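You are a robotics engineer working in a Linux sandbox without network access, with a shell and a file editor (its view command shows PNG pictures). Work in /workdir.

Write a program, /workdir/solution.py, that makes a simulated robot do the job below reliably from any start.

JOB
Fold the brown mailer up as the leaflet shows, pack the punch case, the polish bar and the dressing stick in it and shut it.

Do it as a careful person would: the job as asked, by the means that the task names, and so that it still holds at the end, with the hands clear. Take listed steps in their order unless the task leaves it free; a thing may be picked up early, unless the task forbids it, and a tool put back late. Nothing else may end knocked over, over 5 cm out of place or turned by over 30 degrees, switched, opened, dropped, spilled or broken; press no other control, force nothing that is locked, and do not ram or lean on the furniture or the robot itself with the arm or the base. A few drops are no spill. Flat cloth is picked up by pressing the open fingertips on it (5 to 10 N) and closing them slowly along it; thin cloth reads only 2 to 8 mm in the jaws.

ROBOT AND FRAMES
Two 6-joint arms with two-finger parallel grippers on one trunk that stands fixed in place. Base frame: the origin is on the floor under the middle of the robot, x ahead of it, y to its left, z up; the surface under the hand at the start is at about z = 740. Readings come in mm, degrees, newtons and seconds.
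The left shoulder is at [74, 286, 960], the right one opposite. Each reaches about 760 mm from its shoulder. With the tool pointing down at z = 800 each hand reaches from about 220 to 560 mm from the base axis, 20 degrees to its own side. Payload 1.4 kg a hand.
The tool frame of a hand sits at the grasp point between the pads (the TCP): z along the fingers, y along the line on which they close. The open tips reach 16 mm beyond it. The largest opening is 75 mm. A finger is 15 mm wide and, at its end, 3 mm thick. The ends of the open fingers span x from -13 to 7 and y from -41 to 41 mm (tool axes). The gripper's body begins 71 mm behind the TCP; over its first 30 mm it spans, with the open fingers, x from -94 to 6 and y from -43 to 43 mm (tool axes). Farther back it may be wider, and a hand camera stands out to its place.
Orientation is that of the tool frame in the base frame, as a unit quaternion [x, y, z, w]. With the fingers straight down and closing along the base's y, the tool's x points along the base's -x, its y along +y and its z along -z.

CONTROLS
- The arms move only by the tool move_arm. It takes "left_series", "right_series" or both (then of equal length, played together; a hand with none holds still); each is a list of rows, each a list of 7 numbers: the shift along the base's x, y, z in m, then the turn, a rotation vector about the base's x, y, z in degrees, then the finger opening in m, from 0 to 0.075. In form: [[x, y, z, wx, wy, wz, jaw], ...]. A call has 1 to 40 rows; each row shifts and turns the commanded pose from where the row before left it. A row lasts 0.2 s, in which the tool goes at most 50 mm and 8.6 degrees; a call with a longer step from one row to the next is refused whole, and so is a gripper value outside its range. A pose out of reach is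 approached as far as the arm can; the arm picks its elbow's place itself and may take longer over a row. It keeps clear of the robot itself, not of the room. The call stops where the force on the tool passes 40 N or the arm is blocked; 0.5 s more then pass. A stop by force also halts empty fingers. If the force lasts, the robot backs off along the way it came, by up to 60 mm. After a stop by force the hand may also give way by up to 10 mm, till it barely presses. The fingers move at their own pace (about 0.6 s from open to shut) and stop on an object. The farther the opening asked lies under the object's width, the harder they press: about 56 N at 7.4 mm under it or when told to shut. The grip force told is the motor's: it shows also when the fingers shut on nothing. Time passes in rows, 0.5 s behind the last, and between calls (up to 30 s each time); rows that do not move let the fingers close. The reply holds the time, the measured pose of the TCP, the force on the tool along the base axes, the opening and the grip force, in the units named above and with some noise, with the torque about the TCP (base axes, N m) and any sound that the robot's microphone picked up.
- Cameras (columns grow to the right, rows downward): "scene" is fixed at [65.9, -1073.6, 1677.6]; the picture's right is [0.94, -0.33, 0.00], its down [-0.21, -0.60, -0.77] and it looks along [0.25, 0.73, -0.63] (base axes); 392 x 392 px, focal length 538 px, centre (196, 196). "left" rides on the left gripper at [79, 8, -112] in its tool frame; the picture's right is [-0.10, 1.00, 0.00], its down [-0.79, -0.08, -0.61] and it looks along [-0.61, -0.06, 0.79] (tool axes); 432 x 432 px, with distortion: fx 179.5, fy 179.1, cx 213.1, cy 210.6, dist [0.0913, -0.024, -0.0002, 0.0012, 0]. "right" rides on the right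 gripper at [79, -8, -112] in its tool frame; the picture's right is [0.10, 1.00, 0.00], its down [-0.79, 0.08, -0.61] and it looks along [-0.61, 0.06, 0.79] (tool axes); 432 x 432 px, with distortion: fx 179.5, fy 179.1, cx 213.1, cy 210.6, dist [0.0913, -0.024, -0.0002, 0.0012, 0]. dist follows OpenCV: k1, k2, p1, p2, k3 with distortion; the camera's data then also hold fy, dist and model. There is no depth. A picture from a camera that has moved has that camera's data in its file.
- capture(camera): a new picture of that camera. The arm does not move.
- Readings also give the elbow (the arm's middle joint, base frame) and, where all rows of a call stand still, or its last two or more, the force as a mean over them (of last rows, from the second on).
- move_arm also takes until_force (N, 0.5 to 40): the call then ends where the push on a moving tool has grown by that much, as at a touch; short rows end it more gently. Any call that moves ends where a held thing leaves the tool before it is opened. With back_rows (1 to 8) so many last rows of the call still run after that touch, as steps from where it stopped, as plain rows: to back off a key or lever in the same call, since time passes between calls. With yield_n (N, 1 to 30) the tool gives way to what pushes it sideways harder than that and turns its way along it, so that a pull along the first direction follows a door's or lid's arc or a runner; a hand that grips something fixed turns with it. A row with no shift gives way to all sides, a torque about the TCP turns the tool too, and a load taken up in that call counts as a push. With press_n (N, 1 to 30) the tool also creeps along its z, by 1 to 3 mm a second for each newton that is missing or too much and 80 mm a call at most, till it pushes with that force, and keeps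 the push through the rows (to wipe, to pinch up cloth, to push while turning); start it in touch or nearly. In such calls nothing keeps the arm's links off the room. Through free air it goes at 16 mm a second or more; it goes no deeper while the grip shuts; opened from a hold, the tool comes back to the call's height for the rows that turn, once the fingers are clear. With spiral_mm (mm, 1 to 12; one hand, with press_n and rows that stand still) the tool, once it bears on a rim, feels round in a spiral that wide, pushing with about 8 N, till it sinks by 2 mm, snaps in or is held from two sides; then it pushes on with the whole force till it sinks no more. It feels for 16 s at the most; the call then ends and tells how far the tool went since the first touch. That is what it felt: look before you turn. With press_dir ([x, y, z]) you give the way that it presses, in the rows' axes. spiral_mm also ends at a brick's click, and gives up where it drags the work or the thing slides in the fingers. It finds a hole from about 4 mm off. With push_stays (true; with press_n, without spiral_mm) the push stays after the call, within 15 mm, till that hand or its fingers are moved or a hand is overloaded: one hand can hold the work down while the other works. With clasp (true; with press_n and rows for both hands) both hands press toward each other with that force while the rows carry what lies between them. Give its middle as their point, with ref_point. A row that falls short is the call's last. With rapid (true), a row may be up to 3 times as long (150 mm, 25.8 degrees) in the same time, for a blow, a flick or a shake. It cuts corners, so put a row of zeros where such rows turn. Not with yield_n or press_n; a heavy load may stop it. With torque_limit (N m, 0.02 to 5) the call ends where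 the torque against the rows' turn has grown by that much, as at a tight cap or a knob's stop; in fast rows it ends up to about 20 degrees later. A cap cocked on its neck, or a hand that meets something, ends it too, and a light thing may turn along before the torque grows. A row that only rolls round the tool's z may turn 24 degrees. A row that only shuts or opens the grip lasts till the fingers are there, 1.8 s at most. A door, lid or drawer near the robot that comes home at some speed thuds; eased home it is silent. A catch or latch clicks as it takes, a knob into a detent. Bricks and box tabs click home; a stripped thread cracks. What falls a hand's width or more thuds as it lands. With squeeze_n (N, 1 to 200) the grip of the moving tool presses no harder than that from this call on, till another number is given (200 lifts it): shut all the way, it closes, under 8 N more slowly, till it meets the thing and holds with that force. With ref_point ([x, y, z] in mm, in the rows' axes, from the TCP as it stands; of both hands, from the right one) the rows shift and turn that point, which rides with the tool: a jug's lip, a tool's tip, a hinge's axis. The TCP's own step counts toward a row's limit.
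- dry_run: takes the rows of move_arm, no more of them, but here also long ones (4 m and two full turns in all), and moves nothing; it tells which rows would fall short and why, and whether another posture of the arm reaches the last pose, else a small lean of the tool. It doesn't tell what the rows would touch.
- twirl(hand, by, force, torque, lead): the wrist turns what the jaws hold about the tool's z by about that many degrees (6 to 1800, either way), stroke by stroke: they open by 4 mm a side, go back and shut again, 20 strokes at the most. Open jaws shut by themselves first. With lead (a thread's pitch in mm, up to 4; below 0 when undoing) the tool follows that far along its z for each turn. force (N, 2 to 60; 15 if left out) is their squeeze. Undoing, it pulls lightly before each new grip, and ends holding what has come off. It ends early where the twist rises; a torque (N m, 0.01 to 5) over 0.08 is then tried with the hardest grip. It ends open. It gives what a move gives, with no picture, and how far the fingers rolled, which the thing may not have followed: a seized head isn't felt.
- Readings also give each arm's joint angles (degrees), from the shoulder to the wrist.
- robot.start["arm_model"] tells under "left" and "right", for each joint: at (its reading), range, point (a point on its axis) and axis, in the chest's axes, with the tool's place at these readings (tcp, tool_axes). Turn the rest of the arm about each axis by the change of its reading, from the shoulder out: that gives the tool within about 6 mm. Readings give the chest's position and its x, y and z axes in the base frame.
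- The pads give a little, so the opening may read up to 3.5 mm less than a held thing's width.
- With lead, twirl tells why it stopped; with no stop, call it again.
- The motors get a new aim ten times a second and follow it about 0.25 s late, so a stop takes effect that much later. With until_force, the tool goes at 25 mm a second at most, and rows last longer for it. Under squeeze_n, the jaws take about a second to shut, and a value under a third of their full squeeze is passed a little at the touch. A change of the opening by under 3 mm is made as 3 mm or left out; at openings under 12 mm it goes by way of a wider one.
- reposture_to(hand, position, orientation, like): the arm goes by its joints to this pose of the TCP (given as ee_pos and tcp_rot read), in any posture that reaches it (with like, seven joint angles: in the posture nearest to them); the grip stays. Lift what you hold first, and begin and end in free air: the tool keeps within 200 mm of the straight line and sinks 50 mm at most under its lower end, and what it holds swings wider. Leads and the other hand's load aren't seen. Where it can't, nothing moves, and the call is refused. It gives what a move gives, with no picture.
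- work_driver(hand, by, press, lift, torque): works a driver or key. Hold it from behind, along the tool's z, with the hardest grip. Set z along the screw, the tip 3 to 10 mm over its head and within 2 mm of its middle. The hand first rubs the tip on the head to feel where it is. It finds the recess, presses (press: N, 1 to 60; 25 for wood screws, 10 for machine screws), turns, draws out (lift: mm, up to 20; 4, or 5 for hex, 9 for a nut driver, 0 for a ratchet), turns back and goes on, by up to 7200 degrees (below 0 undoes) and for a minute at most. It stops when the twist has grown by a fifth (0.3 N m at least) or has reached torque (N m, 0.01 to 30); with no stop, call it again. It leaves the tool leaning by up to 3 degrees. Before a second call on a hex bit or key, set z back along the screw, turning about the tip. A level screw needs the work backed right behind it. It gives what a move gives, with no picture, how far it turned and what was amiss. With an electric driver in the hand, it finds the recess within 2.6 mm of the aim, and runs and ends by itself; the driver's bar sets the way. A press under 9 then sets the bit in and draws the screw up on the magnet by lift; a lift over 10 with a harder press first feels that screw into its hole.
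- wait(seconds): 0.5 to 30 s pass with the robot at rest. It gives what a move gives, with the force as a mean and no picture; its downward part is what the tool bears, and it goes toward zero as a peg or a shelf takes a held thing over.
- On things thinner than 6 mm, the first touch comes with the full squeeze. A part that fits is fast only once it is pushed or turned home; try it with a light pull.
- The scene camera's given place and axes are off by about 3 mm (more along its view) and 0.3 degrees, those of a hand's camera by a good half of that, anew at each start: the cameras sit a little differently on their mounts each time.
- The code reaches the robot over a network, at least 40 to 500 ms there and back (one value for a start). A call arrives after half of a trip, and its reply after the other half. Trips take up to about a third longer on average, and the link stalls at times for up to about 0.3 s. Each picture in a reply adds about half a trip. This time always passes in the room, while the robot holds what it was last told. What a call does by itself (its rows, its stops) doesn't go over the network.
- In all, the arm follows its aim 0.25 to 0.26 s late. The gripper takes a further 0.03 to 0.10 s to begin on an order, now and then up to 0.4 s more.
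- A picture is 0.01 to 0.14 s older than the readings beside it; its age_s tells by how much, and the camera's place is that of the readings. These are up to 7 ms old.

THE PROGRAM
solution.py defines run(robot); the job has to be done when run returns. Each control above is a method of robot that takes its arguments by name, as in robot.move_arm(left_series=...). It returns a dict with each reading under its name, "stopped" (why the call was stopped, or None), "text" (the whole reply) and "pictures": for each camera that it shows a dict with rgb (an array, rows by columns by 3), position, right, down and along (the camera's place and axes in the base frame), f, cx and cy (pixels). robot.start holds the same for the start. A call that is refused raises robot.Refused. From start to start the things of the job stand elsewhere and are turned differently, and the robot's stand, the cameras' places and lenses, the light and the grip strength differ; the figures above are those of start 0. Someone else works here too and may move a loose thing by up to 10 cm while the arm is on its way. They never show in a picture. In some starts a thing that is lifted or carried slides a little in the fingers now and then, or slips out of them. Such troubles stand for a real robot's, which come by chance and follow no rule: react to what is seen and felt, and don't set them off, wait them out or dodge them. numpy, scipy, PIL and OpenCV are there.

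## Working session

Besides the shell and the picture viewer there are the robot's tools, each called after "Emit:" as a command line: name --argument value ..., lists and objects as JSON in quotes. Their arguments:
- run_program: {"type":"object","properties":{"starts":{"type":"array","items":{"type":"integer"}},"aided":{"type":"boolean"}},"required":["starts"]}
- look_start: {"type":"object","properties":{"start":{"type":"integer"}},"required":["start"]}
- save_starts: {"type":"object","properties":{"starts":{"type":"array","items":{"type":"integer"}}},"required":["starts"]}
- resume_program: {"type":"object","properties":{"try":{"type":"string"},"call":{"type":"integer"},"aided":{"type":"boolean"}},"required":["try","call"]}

Start 0 reads:
time: 0.0
left_ee_pos: [268.8, 54.4, 989.6]
left_tcp_rot: [0.001, 1.0, 0.001, 0.003]
left_force: [-0.3, -0.2, 0.0]
left_moment: [0.01, 0.01, 0.01]
left_gripper_width: 74.9
left_gripper_force: 0.1
left_joint angles: [44.3, 17.7, 0.0, 81.8, 80.4, 90.3, 44.2]
left_elbow: [132.0, 230.0, 1210.9]
right_ee_pos: [336.1, -206.3, 951.4]
right_tcp_rot: [-0.001, 1.0, 0.003, 0.001]
right_force: [0.1, -0.4, -1.7]
right_moment: [-0.01, -0.01, -0.03]
right_gripper_width: 74.9
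right_gripper_force: 0.0
right_joint angles: [16.2, 13.6, 0.0, 95.8, 70.5, 89.7, 16.1]
right_elbow: [139.1, -276.9, 1217.0]
chest position: [-0.1, 0.0, 960.1]
chest axes: [[1.0, 0.0, 0.0], [0.0, 1.0, 0.0], [0.0, 0.0, 1.0]]
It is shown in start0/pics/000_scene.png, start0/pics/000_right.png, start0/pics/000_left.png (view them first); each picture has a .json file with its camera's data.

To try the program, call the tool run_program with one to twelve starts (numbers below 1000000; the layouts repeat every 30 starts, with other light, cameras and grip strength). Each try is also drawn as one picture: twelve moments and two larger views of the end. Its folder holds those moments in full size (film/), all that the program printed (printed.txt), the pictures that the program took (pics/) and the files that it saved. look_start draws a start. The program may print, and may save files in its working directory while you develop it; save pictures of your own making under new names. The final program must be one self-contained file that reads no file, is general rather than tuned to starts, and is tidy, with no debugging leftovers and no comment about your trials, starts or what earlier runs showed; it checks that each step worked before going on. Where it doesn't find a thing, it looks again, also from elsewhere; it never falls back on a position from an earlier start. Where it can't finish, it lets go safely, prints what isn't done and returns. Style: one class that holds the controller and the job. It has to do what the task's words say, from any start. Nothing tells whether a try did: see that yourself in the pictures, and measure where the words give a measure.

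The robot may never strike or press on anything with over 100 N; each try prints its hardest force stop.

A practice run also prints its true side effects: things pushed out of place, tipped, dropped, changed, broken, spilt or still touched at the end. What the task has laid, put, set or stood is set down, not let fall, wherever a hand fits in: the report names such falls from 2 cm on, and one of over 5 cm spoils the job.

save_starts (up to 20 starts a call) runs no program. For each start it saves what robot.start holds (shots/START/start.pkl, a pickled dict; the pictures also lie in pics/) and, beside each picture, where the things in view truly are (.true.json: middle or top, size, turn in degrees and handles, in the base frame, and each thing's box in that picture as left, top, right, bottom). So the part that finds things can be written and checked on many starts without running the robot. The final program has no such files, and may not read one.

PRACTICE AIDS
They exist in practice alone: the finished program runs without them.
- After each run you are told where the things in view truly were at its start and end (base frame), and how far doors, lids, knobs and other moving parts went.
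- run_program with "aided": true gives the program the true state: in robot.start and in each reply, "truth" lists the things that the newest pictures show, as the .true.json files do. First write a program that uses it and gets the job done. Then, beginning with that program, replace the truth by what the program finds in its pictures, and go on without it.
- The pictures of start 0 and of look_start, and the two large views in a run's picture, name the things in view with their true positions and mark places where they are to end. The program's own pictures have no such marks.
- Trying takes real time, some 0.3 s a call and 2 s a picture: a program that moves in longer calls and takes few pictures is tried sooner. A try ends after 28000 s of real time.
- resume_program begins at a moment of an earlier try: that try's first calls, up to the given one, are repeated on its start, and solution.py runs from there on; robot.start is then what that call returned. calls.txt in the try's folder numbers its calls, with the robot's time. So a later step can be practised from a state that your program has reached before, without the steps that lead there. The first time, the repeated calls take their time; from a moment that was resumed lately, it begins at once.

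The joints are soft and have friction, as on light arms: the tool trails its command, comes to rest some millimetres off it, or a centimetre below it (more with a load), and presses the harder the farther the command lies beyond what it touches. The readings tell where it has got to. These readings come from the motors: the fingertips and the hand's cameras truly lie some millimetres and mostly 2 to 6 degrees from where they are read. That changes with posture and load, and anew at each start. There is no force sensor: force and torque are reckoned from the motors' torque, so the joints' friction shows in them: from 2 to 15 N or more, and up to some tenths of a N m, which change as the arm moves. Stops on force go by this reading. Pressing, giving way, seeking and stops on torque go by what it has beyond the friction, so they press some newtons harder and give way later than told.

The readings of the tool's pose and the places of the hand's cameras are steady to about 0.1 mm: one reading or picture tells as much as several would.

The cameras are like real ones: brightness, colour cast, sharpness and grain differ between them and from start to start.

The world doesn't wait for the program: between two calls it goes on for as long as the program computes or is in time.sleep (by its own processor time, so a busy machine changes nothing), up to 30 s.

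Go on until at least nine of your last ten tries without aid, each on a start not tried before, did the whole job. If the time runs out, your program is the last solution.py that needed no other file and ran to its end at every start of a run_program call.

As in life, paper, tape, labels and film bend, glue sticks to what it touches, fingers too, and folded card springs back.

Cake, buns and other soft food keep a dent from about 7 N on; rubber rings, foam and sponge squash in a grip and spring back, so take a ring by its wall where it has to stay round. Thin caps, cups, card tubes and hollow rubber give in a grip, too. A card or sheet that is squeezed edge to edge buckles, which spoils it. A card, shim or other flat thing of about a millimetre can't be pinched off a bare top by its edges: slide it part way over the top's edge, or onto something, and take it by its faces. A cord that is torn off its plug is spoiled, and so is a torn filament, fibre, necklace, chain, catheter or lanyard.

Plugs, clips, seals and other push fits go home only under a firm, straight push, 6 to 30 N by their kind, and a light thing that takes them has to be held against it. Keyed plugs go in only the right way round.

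```bash
cd /workdir; ls -laR . | head -60; for f in start0/pics/*.json; do echo $f; cat $f; echo; done; nproc; free -g; python3 -V; pip list 2>/dev/null | head -80
```

```text
.:
total 16
drwxr-xr-x  4 agent agent 4096 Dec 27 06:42 .
drwxr-xr-x 22 root  root  4096 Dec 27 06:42 ..
drwxr-xr-x  2 agent agent 4096 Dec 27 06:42 pics
drwxr-xr-x  3 agent agent 4096 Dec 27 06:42 start0

./pics:
total 8
drwxr-xr-x 2 agent agent 4096 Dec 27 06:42 .
drwxr-xr-x 4 agent agent 4096 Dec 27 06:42 ..

./start0:
total 12
drwxr-xr-x 3 agent agent 4096 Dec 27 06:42 .
drwxr-xr-x 4 agent agent 4096 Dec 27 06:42 ..
drwxr-xr-x 2 agent agent 4096 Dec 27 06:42 pics

./start0/pics:
total 824
drwxr-xr-x 2 agent agent   4096 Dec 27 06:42 .
drwxr-xr-x 3 agent agent   4096 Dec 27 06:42 ..
-rw-r--r-- 1 agent agent    273 Jan  1  1970 000_left.json
-rw-r--r-- 1 agent agent 234515 Jan  1  1970 000_left.png
-rw-r--r-- 1 agent agent    274 Jan  1  1970 000_right.json
-rw-r--r-- 1 agent agent 300866 Jan  1  1970 000_right.png
-rw-r--r-- 1 agent agent    196 Jan  1  1970 000_scene.json
-rw-r--r-- 1 agent agent 280727 Jan  1  1970 000_scene.png
start0/pics/000_left.json
{"position": [188.9, 62.1, 1100.9], "right": [0.0996, 0.995, 0.0038], "down": [0.7841, -0.0809, 0.6155], "along": [0.6127, -0.0584, -0.7882], "f": 179.5, "cx": 213.1, "cy": 210.6, "fy": 179.1, "dist": [0.0913, -0.024, -0.0002, 0.0012, 0], "model": "radial", "age_s": 0.033}
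start0/pics/000_right.json
{"position": [257.2, -215.1, 1064.5], "right": [-0.099, 0.9951, 0.0067], "down": [0.7867, 0.0741, 0.6128], "along": [0.6093, 0.0659, -0.7902], "f": 179.5, "cx": 213.1, "cy": 210.6, "fy": 179.1, "dist": [0.0913, -0.024, -0.0002, 0.0012, 0], "model": "radial", "age_s": 0.042}
start0/pics/000_scene.json
{"position": [65.9, -1073.6, 1677.6], "right": [0.9445, -0.3285, 0.0], "down": [-0.2083, -0.5989, -0.7732], "along": [0.254, 0.7303, -0.6341], "f": 538.5, "cx": 196.0, "cy": 196.0, "age_s": 0.032}
2
               total        used        free      shared  buff/cache   available
Mem:               3           0           3           0           0           3
Swap:              0           0           0
Python 3.13.15
```

View /workdir/start0/pics/000_scene.png

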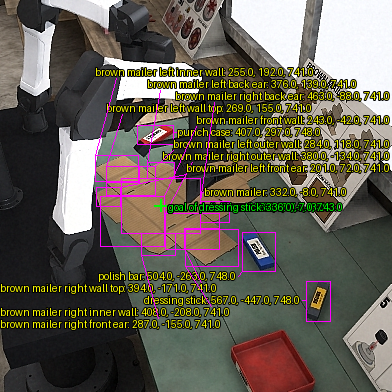

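View /workdir/start0/pics/000_right.png

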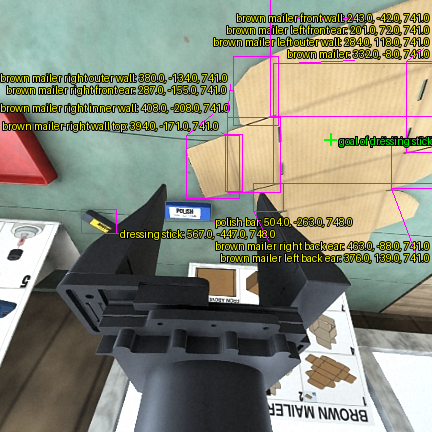

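View /workdir/start0/pics/000_left.png

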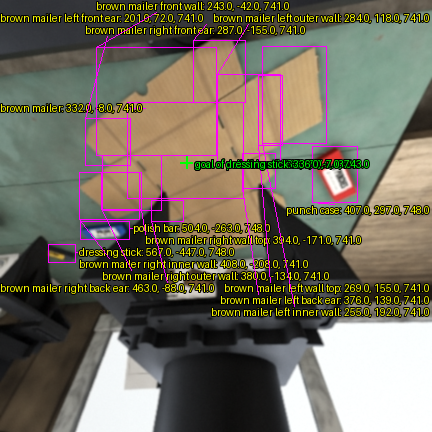

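Emit:
save_starts --starts '[0,1,2,3,4,5,6,7,8,9,10,11,12,13,14,15,16,17,18,19]'

```text
shots/0: start.pkl, pics/000_scene.true.json, pics/000_right.true.json, pics/000_left.true.json
shots/1: start.pkl, pics/000_scene.true.json, pics/000_right.true.json, pics/000_left.true.json
shots/2: start.pkl, pics/000_scene.true.json, pics/000_right.true.json, pics/000_left.true.json
shots/3: start.pkl, pics/000_scene.true.json, pics/000_right.true.json, pics/000_left.true.json
shots/4: start.pkl, pics/000_scene.true.json, pics/000_right.true.json, pics/000_left.true.json
shots/5: start.pkl, pics/000_scene.true.json, pics/000_right.true.json, pics/000_left.true.json
shots/6: start.pkl, pics/000_scene.true.json, pics/000_right.true.json, pics/000_left.true.json
shots/7: start.pkl, pics/000_scene.true.json, pics/000_right.true.json, pics/000_left.true.json
shots/8: start.pkl, pics/000_scene.true.json, pics/000_right.true.json, pics/000_left.true.json
shots/9: start.pkl, pics/000_scene.true.json, pics/000_right.true.json, pics/000_left.true.json
shots/10: start.pkl, pics/000_scene.true.json, pics/000_right.true.json, pics/000_left.true.json
shots/11: start.pkl, pics/000_scene.true.json, pics/000_right.true.json, pics/000_left.true.json
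shots/12: start.pkl, pics/000_scene.true.json, pics/000_right.true.json, pics/000_left.true.json
shots/13: start.pkl, pics/000_scene.true.json, pics/000_right.true.json, pics/000_left.true.json
shots/14: start.pkl, pics/000_scene.true.json, pics/000_right.true.json, pics/000_left.true.json
shots/15: start.pkl, pics/000_scene.true.json, pics/000_right.true.json, pics/000_left.true.json
shots/16: start.pkl, pics/000_scene.true.json, pics/000_right.true.json, pics/000_left.true.json
shots/17: start.pkl, pics/000_scene.true.json, pics/000_right.true.json, pics/000_left.true.json
shots/18: start.pkl, pics/000_scene.true.json, pics/000_right.true.json, pics/000_left.true.json
shots/19: start.pkl, pics/000_scene.true.json, pics/000_right.true.json, pics/000_left.true.json
```

```bash
cd /workdir; ls -R . | head -40; python3 -c "
import numpy, scipy, cv2, PIL
print(numpy.__version__, scipy.__version__, cv2.__version__, PIL.__version__)"; python3 -c "import matplotlib; print(matplotlib.__version__)"; python3 -c "import mujoco"; 
```

```text
.:
pics
shots
start0

./pics:

./shots:
0
1
10
11
12
13
14
15
16
17
18
19
2
3
4
5
6
7
8
9

./shots/0:
pics
start.pkl

./shots/0/pics:
000_left.json
000_left.png
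000_left.true.json
000_right.json
000_right.png
000_right.true.json
2.3.5 1.16.1 4.12.0 12.3.0Traceback (most recent call last):
  File "<string>", line 1, in <module>
    import matplotlib; print(matplotlib.__version__)
    ^^^^^^^^^^^^^^^^^
ModuleNotFoundError: No module named 'matplotlib'
```

```bash
cd /workdir; cat shots/0/pics/000_scene.true.json; python3 -c "
import pickle
d=pickle.load(open('shots/0/start.pkl','rb'))
for k,v in d.items():
    if k=='pictures':
        for c,p in v.items(): print(c,{a:(b if a!='rgb' else b.shape) for a,b in p.items()})
    else: print(k,repr(v))
"
```

```text
{"time_s": 0.0, "things": [{"name": "brown mailer", "centre": [332.0, -8.0, 741.0], "size": [196.0, 118.0, 3.0], "yaw": -69.0, "tilt": 0, "foot_top_z": [740.0, 743.0], "box": [121, 178, 200, 233]}, {"name": "punch case", "centre": [407.0, 297.0, 748.0], "size": [125.0, 42.0, 17.0], "yaw": 33.0, "tilt": 0, "foot_top_z": [740.0, 757.0], "box": [137, 125, 173, 144]}, {"name": "brown mailer inside", "top": [336.0, -7.0, 743.0], "size": [152.0, 91.0], "yaw": -69.0}, {"name": "polish bar", "centre": [504.0, -263.0, 748.0], "size": [110.0, 36.0, 17.0], "yaw": 91.0, "tilt": 0, "foot_top_z": [740.0, 757.0], "box": [242, 232, 275, 271]}, {"name": "dressing stick", "centre": [567.0, -447.0, 748.0], "size": [100.0, 25.0, 17.0], "yaw": 46.0, "tilt": 0, "foot_top_z": [740.0, 757.0], "box": [306, 281, 330, 321]}, {"name": "brown mailer right wall top", "centre": [394.0, -171.0, 741.0], "moves": "turns", "axis": [-0.93, -0.36, 0.0], "pivot": [393.0, -168.0, 741.0], "now": 0.0, "shut_open": [90.0, 0.0], "box": [184, 228, 219, 249]}, {"name": "brown mailer right inner wall", "centre": [408.0, -208.0, 741.0], "handles": [[418.0, -234.0, 741.0]], "moves": "turns", "axis": [-0.93, -0.36, 0.0],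 "pivot": [395.0, -174.0, 741.0], "now": 0.0, "shut_open": [90.0, 0.0], "box": [185, 229, 238, 266]}, {"name": "brown mailer right front ear", "centre": [287.0, -155.0, 741.0], "handles": [[298.0, -173.0, 741.0]], "moves": "turns", "axis": [-0.93, -0.36, 0.0], "pivot": [276.0, -131.0, 741.0], "now": -0.0, "shut_open": [90.0, 0.0], "box": [141, 233, 175, 255]}, {"name": "brown mailer right outer wall", "centre": [380.0, -134.0, 741.0], "moves": "turns", "axis": [-0.93, -0.36, 0.0], "pivot": [367.0, -100.0, 741.0], "now": -0.0, "shut_open": [90.0, 0.0], "box": [165, 213, 219, 249]}, {"name": "brown mailer left outer wall", "centre": [284.0, 118.0, 741.0], "moves": "turns", "axis": [0.93, 0.36, 0.0], "pivot": [297.0, 84.0, 741.0], "now": -0.0, "shut_open": [90.0, 0.0], "box": [106, 166, 155, 195]}, {"name": "brown mailer left front ear", "centre": [201.0, 72.0, 741.0], "handles": [[197.0, 92.0, 741.0]], "moves": "turns", "axis": [0.93, 0.36, 0.0], "pivot": [208.0, 46.0, 741.0], "now": -0.0, "shut_open": [90.0, 0.0], "box": [96, 187, 120, 206]}, {"name": "brown mailer front wall", "centre": [243.0, -42.0, 741.0], "moves": "turns", "axis": [-0.36, 0.93, 0.0], "pivot": [277.0, -29.0, 741.0], "now": -0.0, "shut_open": [90.0, 0.0], "box": [100, 196, 164, 246]}, {"name": "brown mailer left wall top", "centre": [269.0, 155.0, 741.0], "moves": "turns", "axis": [0.93, 0.36, 0.0], "pivot": [271.0, 152.0, 741.0], "now": 0.0, "shut_open": [90.0, 0.0], "box": [106, 166, 139, 182]}, {"name": "brown mailer right back ear", "centre": [463.0, -88.0, 741.0], "handles": [[467.0, -108.0, 741.0]], "moves": "turns", "axis": [-0.93, -0.36, 0.0], "pivot": [456.0, -62.0, 741.0], "now": 0.0, "shut_open": [90.0, 0.0], "box": [200, 201, 229, 222]}, {"name": "brown mailer left back ear", "centre": [376.0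, 139.0, 741.0], "handles": [[365.0, 157.0, 741.0]], "moves": "turns", "axis": [0.93, 0.36, 0.0], "pivot": [388.0, 115.0, 741.0], "now": 0.0, "shut_open": [90.0, 0.0], "box": [147, 162, 174, 178]}, {"name": "brown mailer left inner wall", "centre": [255.0, 192.0, 741.0], "handles": [[245.0, 218.0, 741.0]], "moves": "turns", "axis": [0.93, 0.36, 0.0], "pivot": [268.0, 158.0, 741.0], "now": 0.0, "shut_open": [90.0, 0.0], "box": [95, 155, 138, 181]}]}stopped None
text 'time: 0.0\nleft_ee_pos: [268.8, 54.4, 989.6]\nleft_tcp_rot: [0.001, 1.0, 0.001, 0.003]\nleft_force: [-0.3, -0.2, 0.0]\nleft_moment: [0.01, 0.01, 0.01]\nleft_gripper_width: 74.9\nleft_gripper_force: 0.1\nleft_joint angles: [44.3, 17.7, 0.0, 81.8, 80.4, 90.3, 44.2]\nleft_elbow: [132.0, 230.0, 1210.9]\nright_ee_pos: [336.1, -206.3, 951.4]\nright_tcp_rot: [-0.001, 1.0, 0.003, 0.001]\nright_force: [0.1, -0.4, -1.7]\nright_moment: [-0.01, -0.01, -0.03]\nright_gripper_width: 74.9\nright_gripper_force: 0.0\nright_joint angles: [16.2, 13.6, 0.0, 95.8, 70.5, 89.7, 16.1]\nright_elbow: [139.1, -276.9, 1217.0]\nchest position: [-0.1, 0.0, 960.1]\nchest axes: [[1.0, 0.0, 0.0], [0.0, 1.0, 0.0], [0.0, 0.0, 1.0]]'
time 0.0
left_ee_pos [268.8, 54.4, 989.6]
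left_tcp_rot [0.001, 1.0, 0.001, 0.003]
left_force [-0.3, -0.2, 0.0]
left_moment [0.01, 0.01, 0.01]
left_gripper_width 74.9
left_gripper_force 0.1
left_joint angles [44.3, 17.7, 0.0, 81.8, 80.4, 90.3, 44.2]
left_elbow [132.0, 230.0, 1210.9]
right_ee_pos [336.1, -206.3, 951.4]
right_tcp_rot [-0.001, 1.0, 0.003, 0.001]
right_force [0.1, -0.4, -1.7]
right_moment [-0.01, -0.01, -0.03]
right_gripper_width 74.9
right_gripper_force 0.0
right_joint angles [16.2, 13.6, 0.0, 95.8, 70.5, 89.7, 16.1]
right_elbow [139.1, -276.9, 1217.0]
chest position [-0.1, 0.0, 960.1]
chest axes [[1.0, 0.0, 0.0], [0.0, 1.0, 0.0], [0.0, 0.0, 1.0]]
scene {'position': array([   65.9, -1073.6,  1677.6]), 'right': array([ 0.9445, -0.3285,  0.    ]), 'down': array([-0.2083, -0.5989, -0.7732]), 'along': array([ 0.254 ,  0.7303, -0.6341]), 'f': 538.5, 'cx': 196.0, 'cy': 196.0, 'age_s': 0.032, 'rgb': (392, 392, 3)}
right {'position': array([ 257.2, -215.1, 1064.5]), 'right': array([-0.099 ,  0.9951,  0.0067]), 'down': array([0.7867, 0.0741, 0.6128]), 'along': array([ 0.6093,  0.0659, -0.7902]), 'f': 179.5, 'cx': 213.1, 'cy': 210.6, 'fy': 179.1, 'dist': array([ 0.0913, -0.024 , -0.0002,  0.0012,  0.    ]), 'model': 'radial', 'age_s': 0.042, 'rgb': (432, 432, 3)}
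left {'position': array([ 188.9,   62.1, 1100.9]), 'right': array([0.0996, 0.995 , 0.0038]), 'down': array([ 0.7841, -0.0809,  0.6155]), 'along': array([ 0.6127, -0.0584, -0.7882]), 'f': 179.5, 'cx': 213.1, 'cy': 210.6, 'fy': 179.1, 'dist': array([ 0.0913, -0.024 , -0.0002,  0.0012,  0.    ]), 'model': 'radial', 'age_s': 0.033, 'rgb': (432, 432, 3)}
arm_model {'left': {'at': [44.33, 17.71, 0.0, 81.81, 80.35, 90.29, 44.19], 'range': [[-148.0, 173.0], [-88.0, 118.0], [0.0, 0.0], [2.0, 175.0], [-88.0, 88.0], [2.0, 178.0], [-118.0, 118.0]], 'point': [[60.0, 300.0, -40.9], [74.3, 286.0, 0.0], [74.3, 286.0, 0.0], [131.7, 229.9, 251.5], [311.7, 54.1, 270.1], [340.1, 26.4, 196.2], [312.0, 54.1, 160.8]], 'axis': [[0.0, 0.0, -1.0], [0.6988, 0.7153, 0.0], [0.0, 0.0, 0.0], [0.6988, 0.7153, 0.0], [0.6988, 0.7153, 0.0], [0.7153, -0.6988, 0.0022], [-0.0051, -0.0021, 1.0]], 'slides': [False, False, False, False, False, False, False], 'tcp': [268.7, 54.4, 29.6], 'tool_axes': [[-1.0, 0.0025, -0.0051], [0.0025, 1.0, 0.0021], [0.0051, 0.0021, -1.0]]}, 'right': {'at': [16.18, 13.58, 0.0, 95.82, 70.47, 89.71, 16.11], 'range': [[-148.0, 173.0], [-88.0, 118.0], [0.0, 0.0], [2.0, 175.0], [-88.0, 88.0], [2.0, 178.0], [-118.0, 118.0]], 'point': [[60.0, -300.0, -40.9], [79.2, -294.4, 0.0], [79.2, -294.4, 0.0], [138.7, -277.1, 256.6], [379.8, -207.2, 231.9], [417.9, -196.2, 158.0], [380.0, -207.0, 122.6]], 'axis': [[0.0, 0.0, 1.0], [-0.2786, 0.9604, 0.0], [0.0, 0.0, 0.0], [-0.2786, 0.9604, 0.0], [-0.2786, 0.9604, 0.0], [-0.9604, -0.2786, -0.0025], [0.001, 0.0055, -1.0]], 'slides': [False, False, False, False, False, False, False], 'tcp': [336.1, -206.3, -8.5], 'tool_axes': [[-1.0, -0.0011, -0.001], [-0.0011, 1.0, 0.0055], [0.001, 0.0055, -1.0]]}}
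```

Emit:
save_starts --starts '[20,21,22,23,24,25,26,27,28,29]'

```text
shots/20: start.pkl, pics/000_scene.true.json, pics/000_right.true.json, pics/000_left.true.json
shots/21: start.pkl, pics/000_scene.true.json, pics/000_right.true.json, pics/000_left.true.json
shots/22: start.pkl, pics/000_scene.true.json, pics/000_right.true.json, pics/000_left.true.json
shots/23: start.pkl, pics/000_scene.true.json, pics/000_right.true.json, pics/000_left.true.json
shots/24: start.pkl, pics/000_scene.true.json, pics/000_right.true.json, pics/000_left.true.json
shots/25: start.pkl, pics/000_scene.true.json, pics/000_right.true.json, pics/000_left.true.json
shots/26: start.pkl, pics/000_scene.true.json, pics/000_right.true.json, pics/000_left.true.json
shots/27: start.pkl, pics/000_scene.true.json, pics/000_right.true.json, pics/000_left.true.json
shots/28: start.pkl, pics/000_scene.true.json, pics/000_right.true.json, pics/000_left.true.json
shots/29: start.pkl, pics/000_scene.true.json, pics/000_right.true.json, pics/000_left.true.json
```

```bash
cd /workdir; mkdir -p v; python3 -c "
import json,glob
for s in range(30):
    T={}
    for c in ['scene','left','right']:
        for t in json.load(open(f'shots/{s}/pics/000_{c}.true.json'))['things']: T[t['name']]=t
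    print(s, ' | '.join(f\"{n}: {t.get('centre',t.get('top'))} {t['size']} {t['yaw']}\" for n,t in T.items() if 'size' in t))
    print('    ', [n.replace('brown mailer ','') for n in T if 'size' not in T[n]] if s<3 else len(T))
"
python3 -c "
import cv2,numpy as np
ims=[cv2.imread(f'shots/0/pics/000_{c}.png') for c in ['scene','left','right']]
for c,i in zip(['scene','left','right'],ims):
    cv2.imwrite(f'v/s0_{c}.png',cv2.resize(i,None,fx=2.5,fy=2.5,interpolation=cv2.INTER_CUBIC))
"
```

```text
0 brown mailer: [332.0, -8.0, 741.0] [196.0, 118.0, 3.0] -69.0 | punch case: [407.0, 297.0, 748.0] [125.0, 42.0, 17.0] 33.0 | brown mailer inside: [336.0, -7.0, 743.0] [152.0, 91.0] -69.0 | polish bar: [504.0, -263.0, 748.0] [110.0, 36.0, 17.0] 91.0 | dressing stick: [567.0, -447.0, 748.0] [100.0, 25.0, 17.0] 46.0
     ['right wall top', 'right inner wall', 'right front ear', 'right outer wall', 'left outer wall', 'left front ear', 'front wall', 'left wall top', 'right back ear', 'left back ear', 'left inner wall']
1 brown mailer: [345.0, 160.0, 741.0] [196.0, 118.0, 3.0] -102.0 | punch case: [586.0, 430.0, 748.0] [125.0, 42.0, 17.0] 37.0 | brown mailer inside: [349.0, 159.0, 743.0] [152.0, 91.0] -102.0 | polish bar: [291.0, -225.0, 748.0] [110.0, 36.0, 17.0] 131.0 | dressing stick: [383.0, -233.0, 748.0] [100.0, 25.0, 17.0] 87.0
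     ['right inner wall', 'right wall top', 'right outer wall', 'right front ear', 'left front ear', 'right back ear', 'left outer wall', 'front wall', 'left wall top', 'left back ear', 'left inner wall']
2 brown mailer: [352.0, -17.0, 741.0] [196.0, 118.0, 3.0] -116.0 | punch case: [459.0, 291.0, 748.0] [125.0, 42.0, 17.0] 7.0 | brown mailer inside: [356.0, -19.0, 743.0] [152.0, 91.0] -116.0 | polish bar: [301.0, -379.0, 748.0] [110.0, 36.0, 17.0] 70.0 | dressing stick: [567.0, -321.0, 748.0] [100.0, 25.0, 17.0] -73.0
     ['front wall', 'right back ear', 'right wall top', 'right outer wall', 'right inner wall', 'left front ear', 'right lid wing', 'right front ear', 'left outer wall', 'back wall', 'left wall top']
3 brown mailer: [311.0, -48.0, 741.0] [196.0, 118.0, 3.0] -69.0 | punch case: [560.0, 315.0, 748.0] [125.0, 42.0, 17.0] 93.0 | brown mailer inside: [314.0, -47.0, 743.0] [152.0, 91.0] -69.0 | polish bar: [402.0, -346.0, 748.0] [110.0, 36.0, 17.0] -174.0 | dressing stick: [614.0, -324.0, 748.0] [100.0, 25.0, 17.0] 147.0
     16
4 brown mailer: [308.0, -28.0, 741.0] [196.0, 118.0, 3.0] -111.0 | punch case: [444.0, 386.0, 748.0] [125.0, 42.0, 17.0] -177.0 | brown mailer inside: [312.0, -29.0, 743.0] [152.0, 91.0] -111.0 | polish bar: [355.0, -327.0, 748.0] [110.0, 36.0, 17.0] -23.0 | dressing stick: [588.0, -296.0, 748.0] [100.0, 25.0, 17.0] -135.0
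     16
5 brown mailer: [363.0, -21.0, 741.0] [196.0, 118.0, 3.0] -98.0 | punch case: [575.0, 272.0, 748.0] [125.0, 42.0, 17.0] -129.0 | brown mailer inside: [367.0, -21.0, 743.0] [152.0, 91.0] -98.0 | polish bar: [536.0, -316.0, 748.0] [110.0, 36.0, 17.0] 85.0 | dressing stick: [380.0, -357.0, 748.0] [100.0, 25.0, 17.0] 177.0
     16
6 brown mailer: [295.0, -35.0, 741.0] [196.0, 118.0, 3.0] -98.0 | punch case: [487.0, 224.0, 748.0] [125.0, 42.0, 17.0] 24.0 | brown mailer inside: [298.0, -36.0, 743.0] [152.0, 91.0] -98.0 | polish bar: [475.0, -287.0, 748.0] [110.0, 36.0, 17.0] 3.0 | dressing stick: [346.0, -411.0, 748.0] [100.0, 25.0, 17.0] -163.0
     16
7 brown mailer: [411.0, -13.0, 741.0] [196.0, 118.0, 3.0] -62.0 | punch case: [592.0, 372.0, 748.0] [125.0, 42.0, 17.0] -73.0 | brown mailer inside: [414.0, -12.0, 743.0] [152.0, 91.0] -62.0 | polish bar: [364.0, -326.0, 748.0] [110.0, 36.0, 17.0] 78.0 | dressing stick: [617.0, -187.0, 748.0] [100.0, 25.0, 17.0] -50.0
     16
8 brown mailer: [284.0, 53.0, 741.0] [196.0, 118.0, 3.0] -76.0 | punch case: [452.0, 375.0, 748.0] [125.0, 42.0, 17.0] -145.0 | brown mailer inside: [287.0, 54.0, 743.0] [152.0, 91.0] -76.0 | polish bar: [436.0, -319.0, 748.0] [110.0, 36.0, 17.0] -6.0 | dressing stick: [493.0, -217.0, 748.0] [100.0, 25.0, 17.0] -174.0
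     16
9 brown mailer: [335.0, 39.0, 741.0] [196.0, 118.0, 3.0] -72.0 | punch case: [531.0, 349.0, 748.0] [125.0, 42.0, 17.0] 146.0 | brown mailer inside: [339.0, 40.0, 743.0] [152.0, 91.0] -72.0 | polish bar: [551.0, -201.0, 748.0] [110.0, 36.0, 17.0] 107.0 | dressing stick: [329.0, -304.0, 748.0] [100.0, 25.0, 17.0] 13.0
     16
10 brown mailer: [312.0, -49.0, 741.0] [196.0, 118.0, 3.0] -79.0 | punch case: [455.0, 396.0, 748.0] [125.0, 42.0, 17.0] -89.0 | brown mailer inside: [316.0, -48.0, 743.0] [152.0, 91.0] -79.0 | polish bar: [376.0, -361.0, 748.0] [110.0, 36.0, 17.0] 173.0 | dressing stick: [474.0, -239.0, 748.0] [100.0, 25.0, 17.0] 98.0
     16
11 brown mailer: [298.0, 42.0, 741.0] [196.0, 118.0, 3.0] -111.0 | punch case: [414.0, 377.0, 748.0] [125.0, 42.0, 17.0] -5.0 | brown mailer inside: [302.0, 40.0, 743.0] [152.0, 91.0] -111.0 | polish bar: [336.0, -337.0, 748.0] [110.0, 36.0, 17.0] 12.0 | dressing stick: [482.0, -302.0, 748.0] [100.0, 25.0, 17.0] -128.0
     16
12 brown mailer: [291.0, 63.0, 741.0] [196.0, 118.0, 3.0] -94.0 | punch case: [478.0, 337.0, 748.0] [125.0, 42.0, 17.0] 75.0 | brown mailer inside: [295.0, 62.0, 743.0] [152.0, 91.0] -94.0 | polish bar: [231.0, -309.0, 748.0] [110.0, 36.0, 17.0] -84.0 | dressing stick: [413.0, -183.0, 748.0] [100.0, 25.0, 17.0] -17.0
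     16
13 brown mailer: [325.0, 58.0, 741.0] [196.0, 118.0, 3.0] -63.0 | punch case: [437.0, 341.0, 748.0] [125.0, 42.0, 17.0] -48.0 | brown mailer inside: [329.0, 60.0, 743.0] [152.0, 91.0] -63.0 | polish bar: [485.0, -182.0, 748.0] [110.0, 36.0, 17.0] 54.0 | dressing stick: [390.0, -254.0, 748.0] [100.0, 25.0, 17.0] -82.0 | scrap tray: [395.0, -470.0, 755.0] [130.0, 120.0, 30.0] -88.0 | new grindstone: [415.0, -660.0, 821.0] [56.0, 56.0, 25.0] -90.0
     16
14 brown mailer: [306.0, 80.0, 741.0] [196.0, 118.0, 3.0] -104.0 | punch case: [398.0, 389.0, 748.0] [125.0, 42.0, 17.0] -90.0 | brown mailer inside: [310.0, 79.0, 743.0] [152.0, 91.0] -104.0 | polish bar: [517.0, -153.0, 748.0] [110.0, 36.0, 17.0] 9.0 | dressing stick: [453.0, -345.0, 748.0] [100.0, 25.0, 17.0] -27.0
     16
15 brown mailer: [276.0, 70.0, 741.0] [196.0, 118.0, 3.0] -91.0 | punch case: [366.0, 441.0, 748.0] [125.0, 42.0, 17.0] -148.0 | brown mailer inside: [280.0, 70.0, 743.0] [152.0, 91.0] -91.0 | polish bar: [592.0, -110.0, 748.0] [110.0, 36.0, 17.0] -80.0 | dressing stick: [388.0, -251.0, 748.0] [100.0, 25.0, 17.0] -145.0
     16
16 brown mailer: [328.0, -41.0, 741.0] [196.0, 118.0, 3.0] -89.0 | punch case: [639.0, 319.0, 748.0] [125.0, 42.0, 17.0] 112.0 | brown mailer inside: [332.0, -41.0, 743.0] [152.0, 91.0] -89.0 | polish bar: [652.0, -299.0, 748.0] [110.0, 36.0, 17.0] 100.0 | dressing stick: [476.0, -246.0, 748.0] [100.0, 25.0, 17.0] -56.0
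     16
17 brown mailer: [416.0, 8.0, 741.0] [196.0, 118.0, 3.0] -83.0 | punch case: [541.0, 405.0, 748.0] [125.0, 42.0, 17.0] -176.0 | brown mailer inside: [420.0, 9.0, 743.0] [152.0, 91.0] -83.0 | polish bar: [422.0, -309.0, 748.0] [110.0, 36.0, 17.0] 155.0 | dressing stick: [629.0, -231.0, 748.0] [100.0, 25.0, 17.0] -85.0
     16
18 brown mailer: [293.0, 83.0, 741.0] [196.0, 118.0, 3.0] -104.0 | punch case: [486.0, 291.0, 748.0] [125.0, 42.0, 17.0] -154.0 | brown mailer inside: [296.0, 82.0, 743.0] [152.0, 91.0] -104.0 | polish bar: [556.0, -172.0, 748.0] [110.0, 36.0, 17.0] -152.0 | dressing stick: [358.0, -248.0, 748.0] [100.0, 25.0, 17.0] -141.0
     16
19 brown mailer: [307.0, 64.0, 741.0] [196.0, 118.0, 3.0] -106.0 | punch case: [495.0, 399.0, 748.0] [125.0, 42.0, 17.0] -177.0 | brown mailer inside: [311.0, 63.0, 743.0] [152.0, 91.0] -106.0 | polish bar: [509.0, -232.0, 748.0] [110.0, 36.0, 17.0] 3.0 | dressing stick: [550.0, -365.0, 748.0] [100.0, 25.0, 17.0] 161.0 | scrap tray: [395.0, -470.0, 755.0] [130.0, 120.0, 30.0] -88.0 | new grindstone: [415.0, -660.0, 821.0] [56.0, 56.0, 25.0] -90.0
     16
20 brown mailer: [243.0, -102.0, 741.0] [196.0, 118.0, 3.0] -86.0 | punch case: [418.0, 185.0, 748.0] [125.0, 42.0, 17.0] -93.0 | brown mailer inside: [247.0, -102.0, 743.0] [152.0, 91.0] -86.0 | polish bar: [504.0, -272.0, 748.0] [110.0, 36.0, 17.0] -170.0 | dressing stick: [561.0, -359.0, 748.0] [100.0, 25.0, 17.0] -176.0
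     16
21 brown mailer: [263.0, -93.0, 741.0] [196.0, 118.0, 3.0] -73.0 | punch case: [405.0, 252.0, 748.0] [125.0, 42.0, 17.0] -47.0 | brown mailer inside: [267.0, -92.0, 743.0] [152.0, 91.0] -73.0 | polish bar: [245.0, -363.0, 748.0] [110.0, 36.0, 17.0] 89.0 | dressing stick: [537.0, -259.0, 748.0] [100.0, 25.0, 17.0] -29.0
     16
22 brown mailer: [303.0, -13.0, 741.0] [196.0, 118.0, 3.0] -121.0 | punch case: [572.0, 206.0, 748.0] [125.0, 42.0, 17.0] -35.0 | brown mailer inside: [306.0, -15.0, 743.0] [152.0, 91.0] -121.0 | polish bar: [372.0, -398.0, 748.0] [110.0, 36.0, 17.0] -50.0 | dressing stick: [599.0, -302.0, 748.0] [100.0, 25.0, 17.0] -78.0
     16
23 brown mailer: [328.0, 20.0, 741.0] [196.0, 118.0, 3.0] -76.0 | punch case: [575.0, 348.0, 748.0] [125.0, 42.0, 17.0] -52.0 | brown mailer inside: [332.0, 21.0, 743.0] [152.0, 91.0] -76.0 | polish bar: [562.0, -131.0, 748.0] [110.0, 36.0, 17.0] 6.0 | dressing stick: [358.0, -294.0, 748.0] [100.0, 25.0, 17.0] -150.0
     16
24 brown mailer: [322.0, 2.0, 741.0] [196.0, 118.0, 3.0] -86.0 | punch case: [534.0, 263.0, 748.0] [125.0, 42.0, 17.0] 150.0 | brown mailer inside: [326.0, 3.0, 743.0] [152.0, 91.0] -86.0 | polish bar: [317.0, -302.0, 748.0] [110.0, 36.0, 17.0] 153.0 | dressing stick: [496.0, -345.0, 748.0] [100.0, 25.0, 17.0] -1.0
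     16
25 brown mailer: [303.0, -76.0, 741.0] [196.0, 118.0, 3.0] -75.0 | punch case: [492.0, 243.0, 748.0] [125.0, 42.0, 17.0] 135.0 | brown mailer inside: [306.0, -74.0, 743.0] [152.0, 91.0] -75.0 | polish bar: [370.0, -390.0, 748.0] [110.0, 36.0, 17.0] 115.0 | dressing stick: [581.0, -337.0, 748.0] [100.0, 25.0, 17.0] -24.0
     16
26 brown mailer: [368.0, 44.0, 741.0] [196.0, 118.0, 3.0] -63.0 | punch case: [513.0, 342.0, 748.0] [125.0, 42.0, 17.0] -97.0 | brown mailer inside: [371.0, 46.0, 743.0] [152.0, 91.0] -63.0 | polish bar: [341.0, -277.0, 748.0] [110.0, 36.0, 17.0] 178.0 | dressing stick: [335.0, -358.0, 748.0] [100.0, 25.0, 17.0] -4.0
     16
27 brown mailer: [372.0, 45.0, 741.0] [196.0, 118.0, 3.0] -89.0 | punch case: [620.0, 321.0, 748.0] [125.0, 42.0, 17.0] 93.0 | brown mailer inside: [376.0, 45.0, 743.0] [152.0, 91.0] -89.0 | polish bar: [560.0, -230.0, 748.0] [110.0, 36.0, 17.0] 149.0 | dressing stick: [361.0, -315.0, 748.0] [100.0, 25.0, 17.0] -6.0
     16
28 brown mailer: [327.0, -48.0, 741.0] [196.0, 118.0, 3.0] -98.0 | punch case: [501.0, 198.0, 748.0] [125.0, 42.0, 17.0] -141.0 | brown mailer inside: [331.0, -49.0, 743.0] [152.0, 91.0] -98.0 | polish bar: [474.0, -317.0, 748.0] [110.0, 36.0, 17.0] 92.0 | dressing stick: [374.0, -473.0, 748.0] [100.0, 25.0, 17.0] -26.0
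     16
29 brown mailer: [402.0, 20.0, 741.0] [196.0, 118.0, 3.0] -101.0 | punch case: [317.0, 350.0, 748.0] [125.0, 42.0, 17.0] -123.0 | brown mailer inside: [405.0, 19.0, 743.0] [152.0, 91.0] -101.0 | polish bar: [510.0, -376.0, 748.0] [110.0, 36.0, 17.0] -18.0 | dressing stick: [513.0, -213.0, 748.0] [100.0, 25.0, 17.0] -108.0
     16
```

View /workdir/v/s0_scene.png

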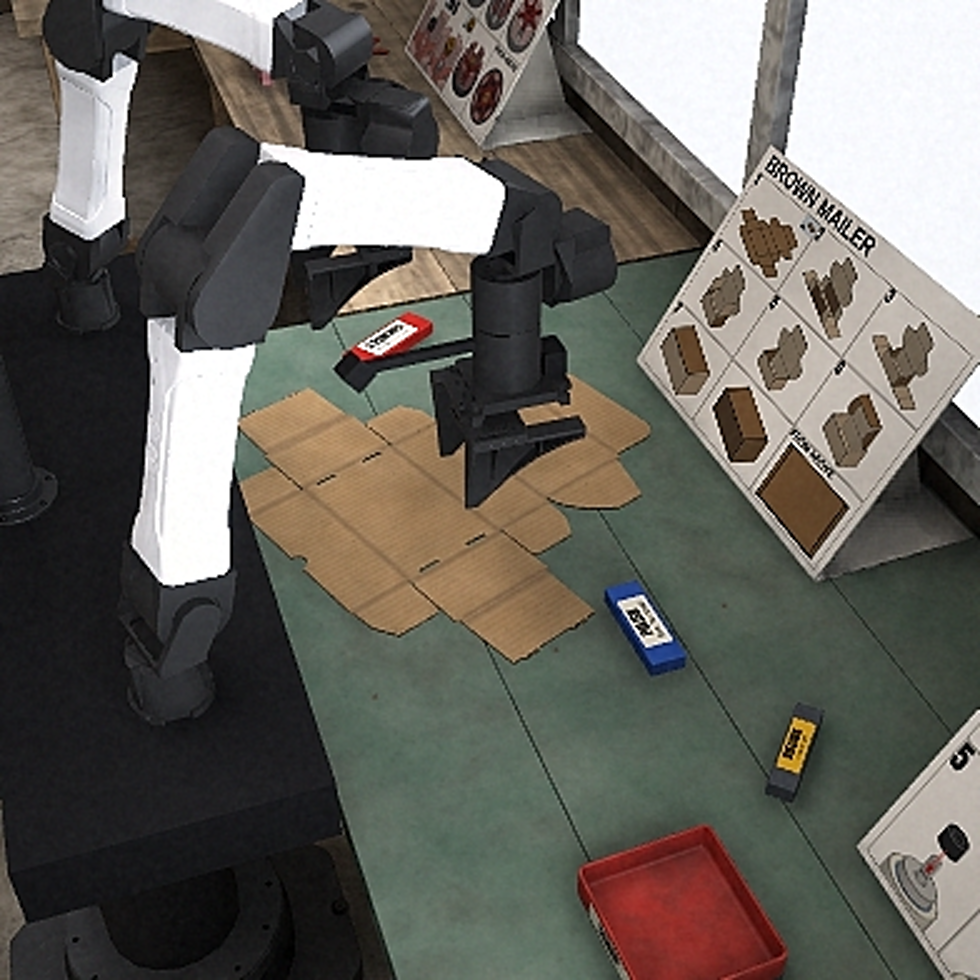

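View /workdir/v/s0_right.png

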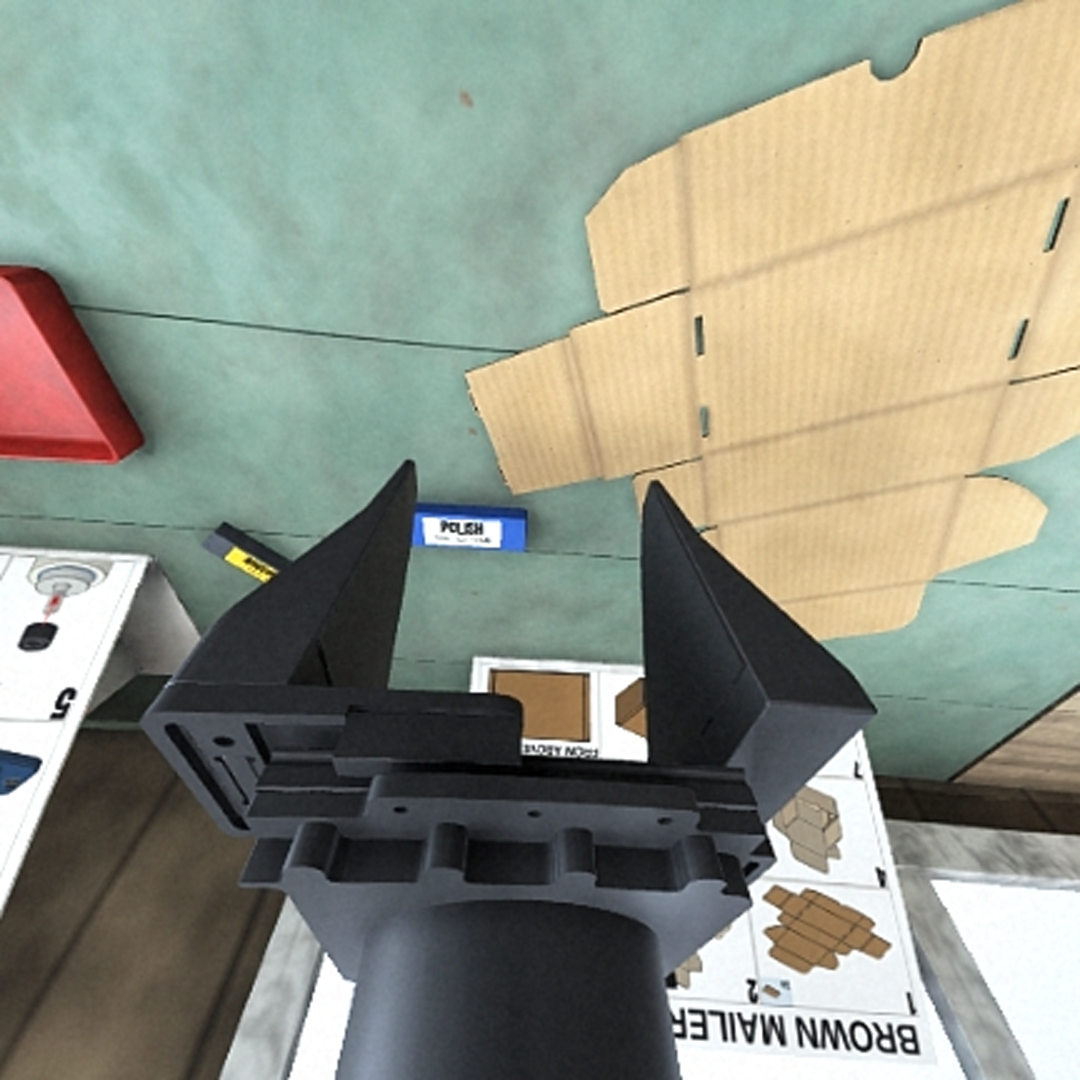

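```bash
cd /workdir; python3 -c "
import json,glob,numpy as np
from collections import defaultdict
A=defaultdict(list)
for s in range(30):
    T={}
    for c in ['scene','left','right']:
        for t in json.load(open(f'shots/{s}/pics/000_{c}.true.json'))['things']: T[t['name']]=t
    m=T['brown mailer']; c=np.array(m['centre']); y=np.radians(m['yaw']+90)
    R=np.array([[np.cos(y),-np.sin(y),0],[np.sin(y),np.cos(y),0],[0,0,1]])
    for n,t in T.items():
        if 'pivot' in t:
            A[n].append(np.r_[R.T@(np.array(t['centre'])-c),R.T@(np.array(t['pivot'])-c),R.T@np.array(t['axis']),R.T@(np.array(t['handles'][0])-c) if 'handles' in t else [0,0,0], t['shut_open']])
np.set_printoptions(precision=1,suppress=True,linewidth=200)
for n,a in sorted(A.items()):
    a=np.array(a).mean(0); print(f'{n:32s}',len(A[n]),'centre',a[:3],'pivot',a[3:6],'axis',a[6:9],'handle',a[9:12],a[12:])
"
python3 -c "
import cv2,numpy as np
for k in range(2):
    ims=[cv2.imread(f'shots/{s}/pics/000_scene.png') for s in range(k*15,k*15+15)]
    for i,im in enumerate(ims): cv2.putText(im,str(i+k*15),(5,20),0,0.7,(0,255,255),2)
    cv2.imwrite(f'v/all{k}.png',np.vstack([np.hstack(ims[i*5:i*5+5]) for i in range(3)]))
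"
```

```text
brown mailer back wall           20 centre [95.5  0.1  0. ] pivot [59.1  0.   0. ] axis [ 0. -1.  0.] handle [0. 0. 0.] [90.  0.]
brown mailer front wall          25 centre [-95.3   0.1   0. ] pivot [-59.1   0.1   0. ] axis [-0.  1.  0.] handle [0. 0. 0.] [90.  0.]
brown mailer left back ear       27 centre [ 94.2 121.6   0. ] pivot [96.2 95.   0. ] axis [1. 0. 0.] handle [ 90.1 142.2   0. ] [90.  0.]
brown mailer left front ear      27 centre [-94.1 121.5   0. ] pivot [-96.3  95.1   0. ] axis [ 1. -0.  0.] handle [-90.2 142.    0. ] [90.  0.]
brown mailer left inner wall     27 centre [ -0.  214.1   0. ] pivot [ -0.1 178.2   0. ] axis [1. 0. 0.] handle [ -0.1 242.5   0. ] [90.  0.]
brown mailer left lid wing       5 centre [188.9 114.8   0. ] pivot [187.6  87.2   0. ] axis [1. 0. 0.] handle [200.  143.5   0. ] [90.  0.]
brown mailer left outer wall     29 centre [ -0.2 135.1   0. ] pivot [-0.1 98.4  0. ] axis [1. 0. 0.] handle [0. 0. 0.] [90.  0.]
brown mailer left wall top       30 centre [ -0.1 174.9   0. ] pivot [ -0.  171.4   0. ] axis [1. 0. 0.] handle [0. 0. 0.] [90.  0.]
brown mailer lid                 2 centre [189.2   0.1   0. ] pivot [131.7   0.    0. ] axis [-0. -1.  0.] handle [0. 0. 0.] [90.  0.]
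brown mailer right back ear      20 centre [  94.2 -121.4    0. ] pivot [ 96.3 -94.8   0. ] axis [-1. -0.  0.] handle [  90.4 -141.6    0. ] [90.  0.]
brown mailer right front ear     26 centre [ -94.1 -121.3    0. ] pivot [-96.1 -94.9   0. ] axis [-1. -0.  0.] handle [ -90.1 -141.9    0. ] [90.  0.]
brown mailer right inner wall    26 centre [  -0.1 -214.     0. ] pivot [  -0.  -178.1    0. ] axis [-1. -0.  0.] handle [  -0.  -242.3    0. ] [90.  0.]
brown mailer right lid wing      5 centre [ 189.1 -114.7    0. ] pivot [187.6 -87.4   0. ] axis [-1.  0.  0.] handle [ 200.2 -143.3    0. ] [90.  0.]
brown mailer right outer wall    29 centre [   0.1 -135.     0. ] pivot [  0.2 -98.1   0. ] axis [-1. -0.  0.] handle [0. 0. 0.] [90.  0.]
brown mailer right wall top      28 centre [  -0.  -174.8    0. ] pivot [  -0.  -171.2    0. ] axis [-1. -0.  0.] handle [0. 0. 0.] [90.  0.]
```

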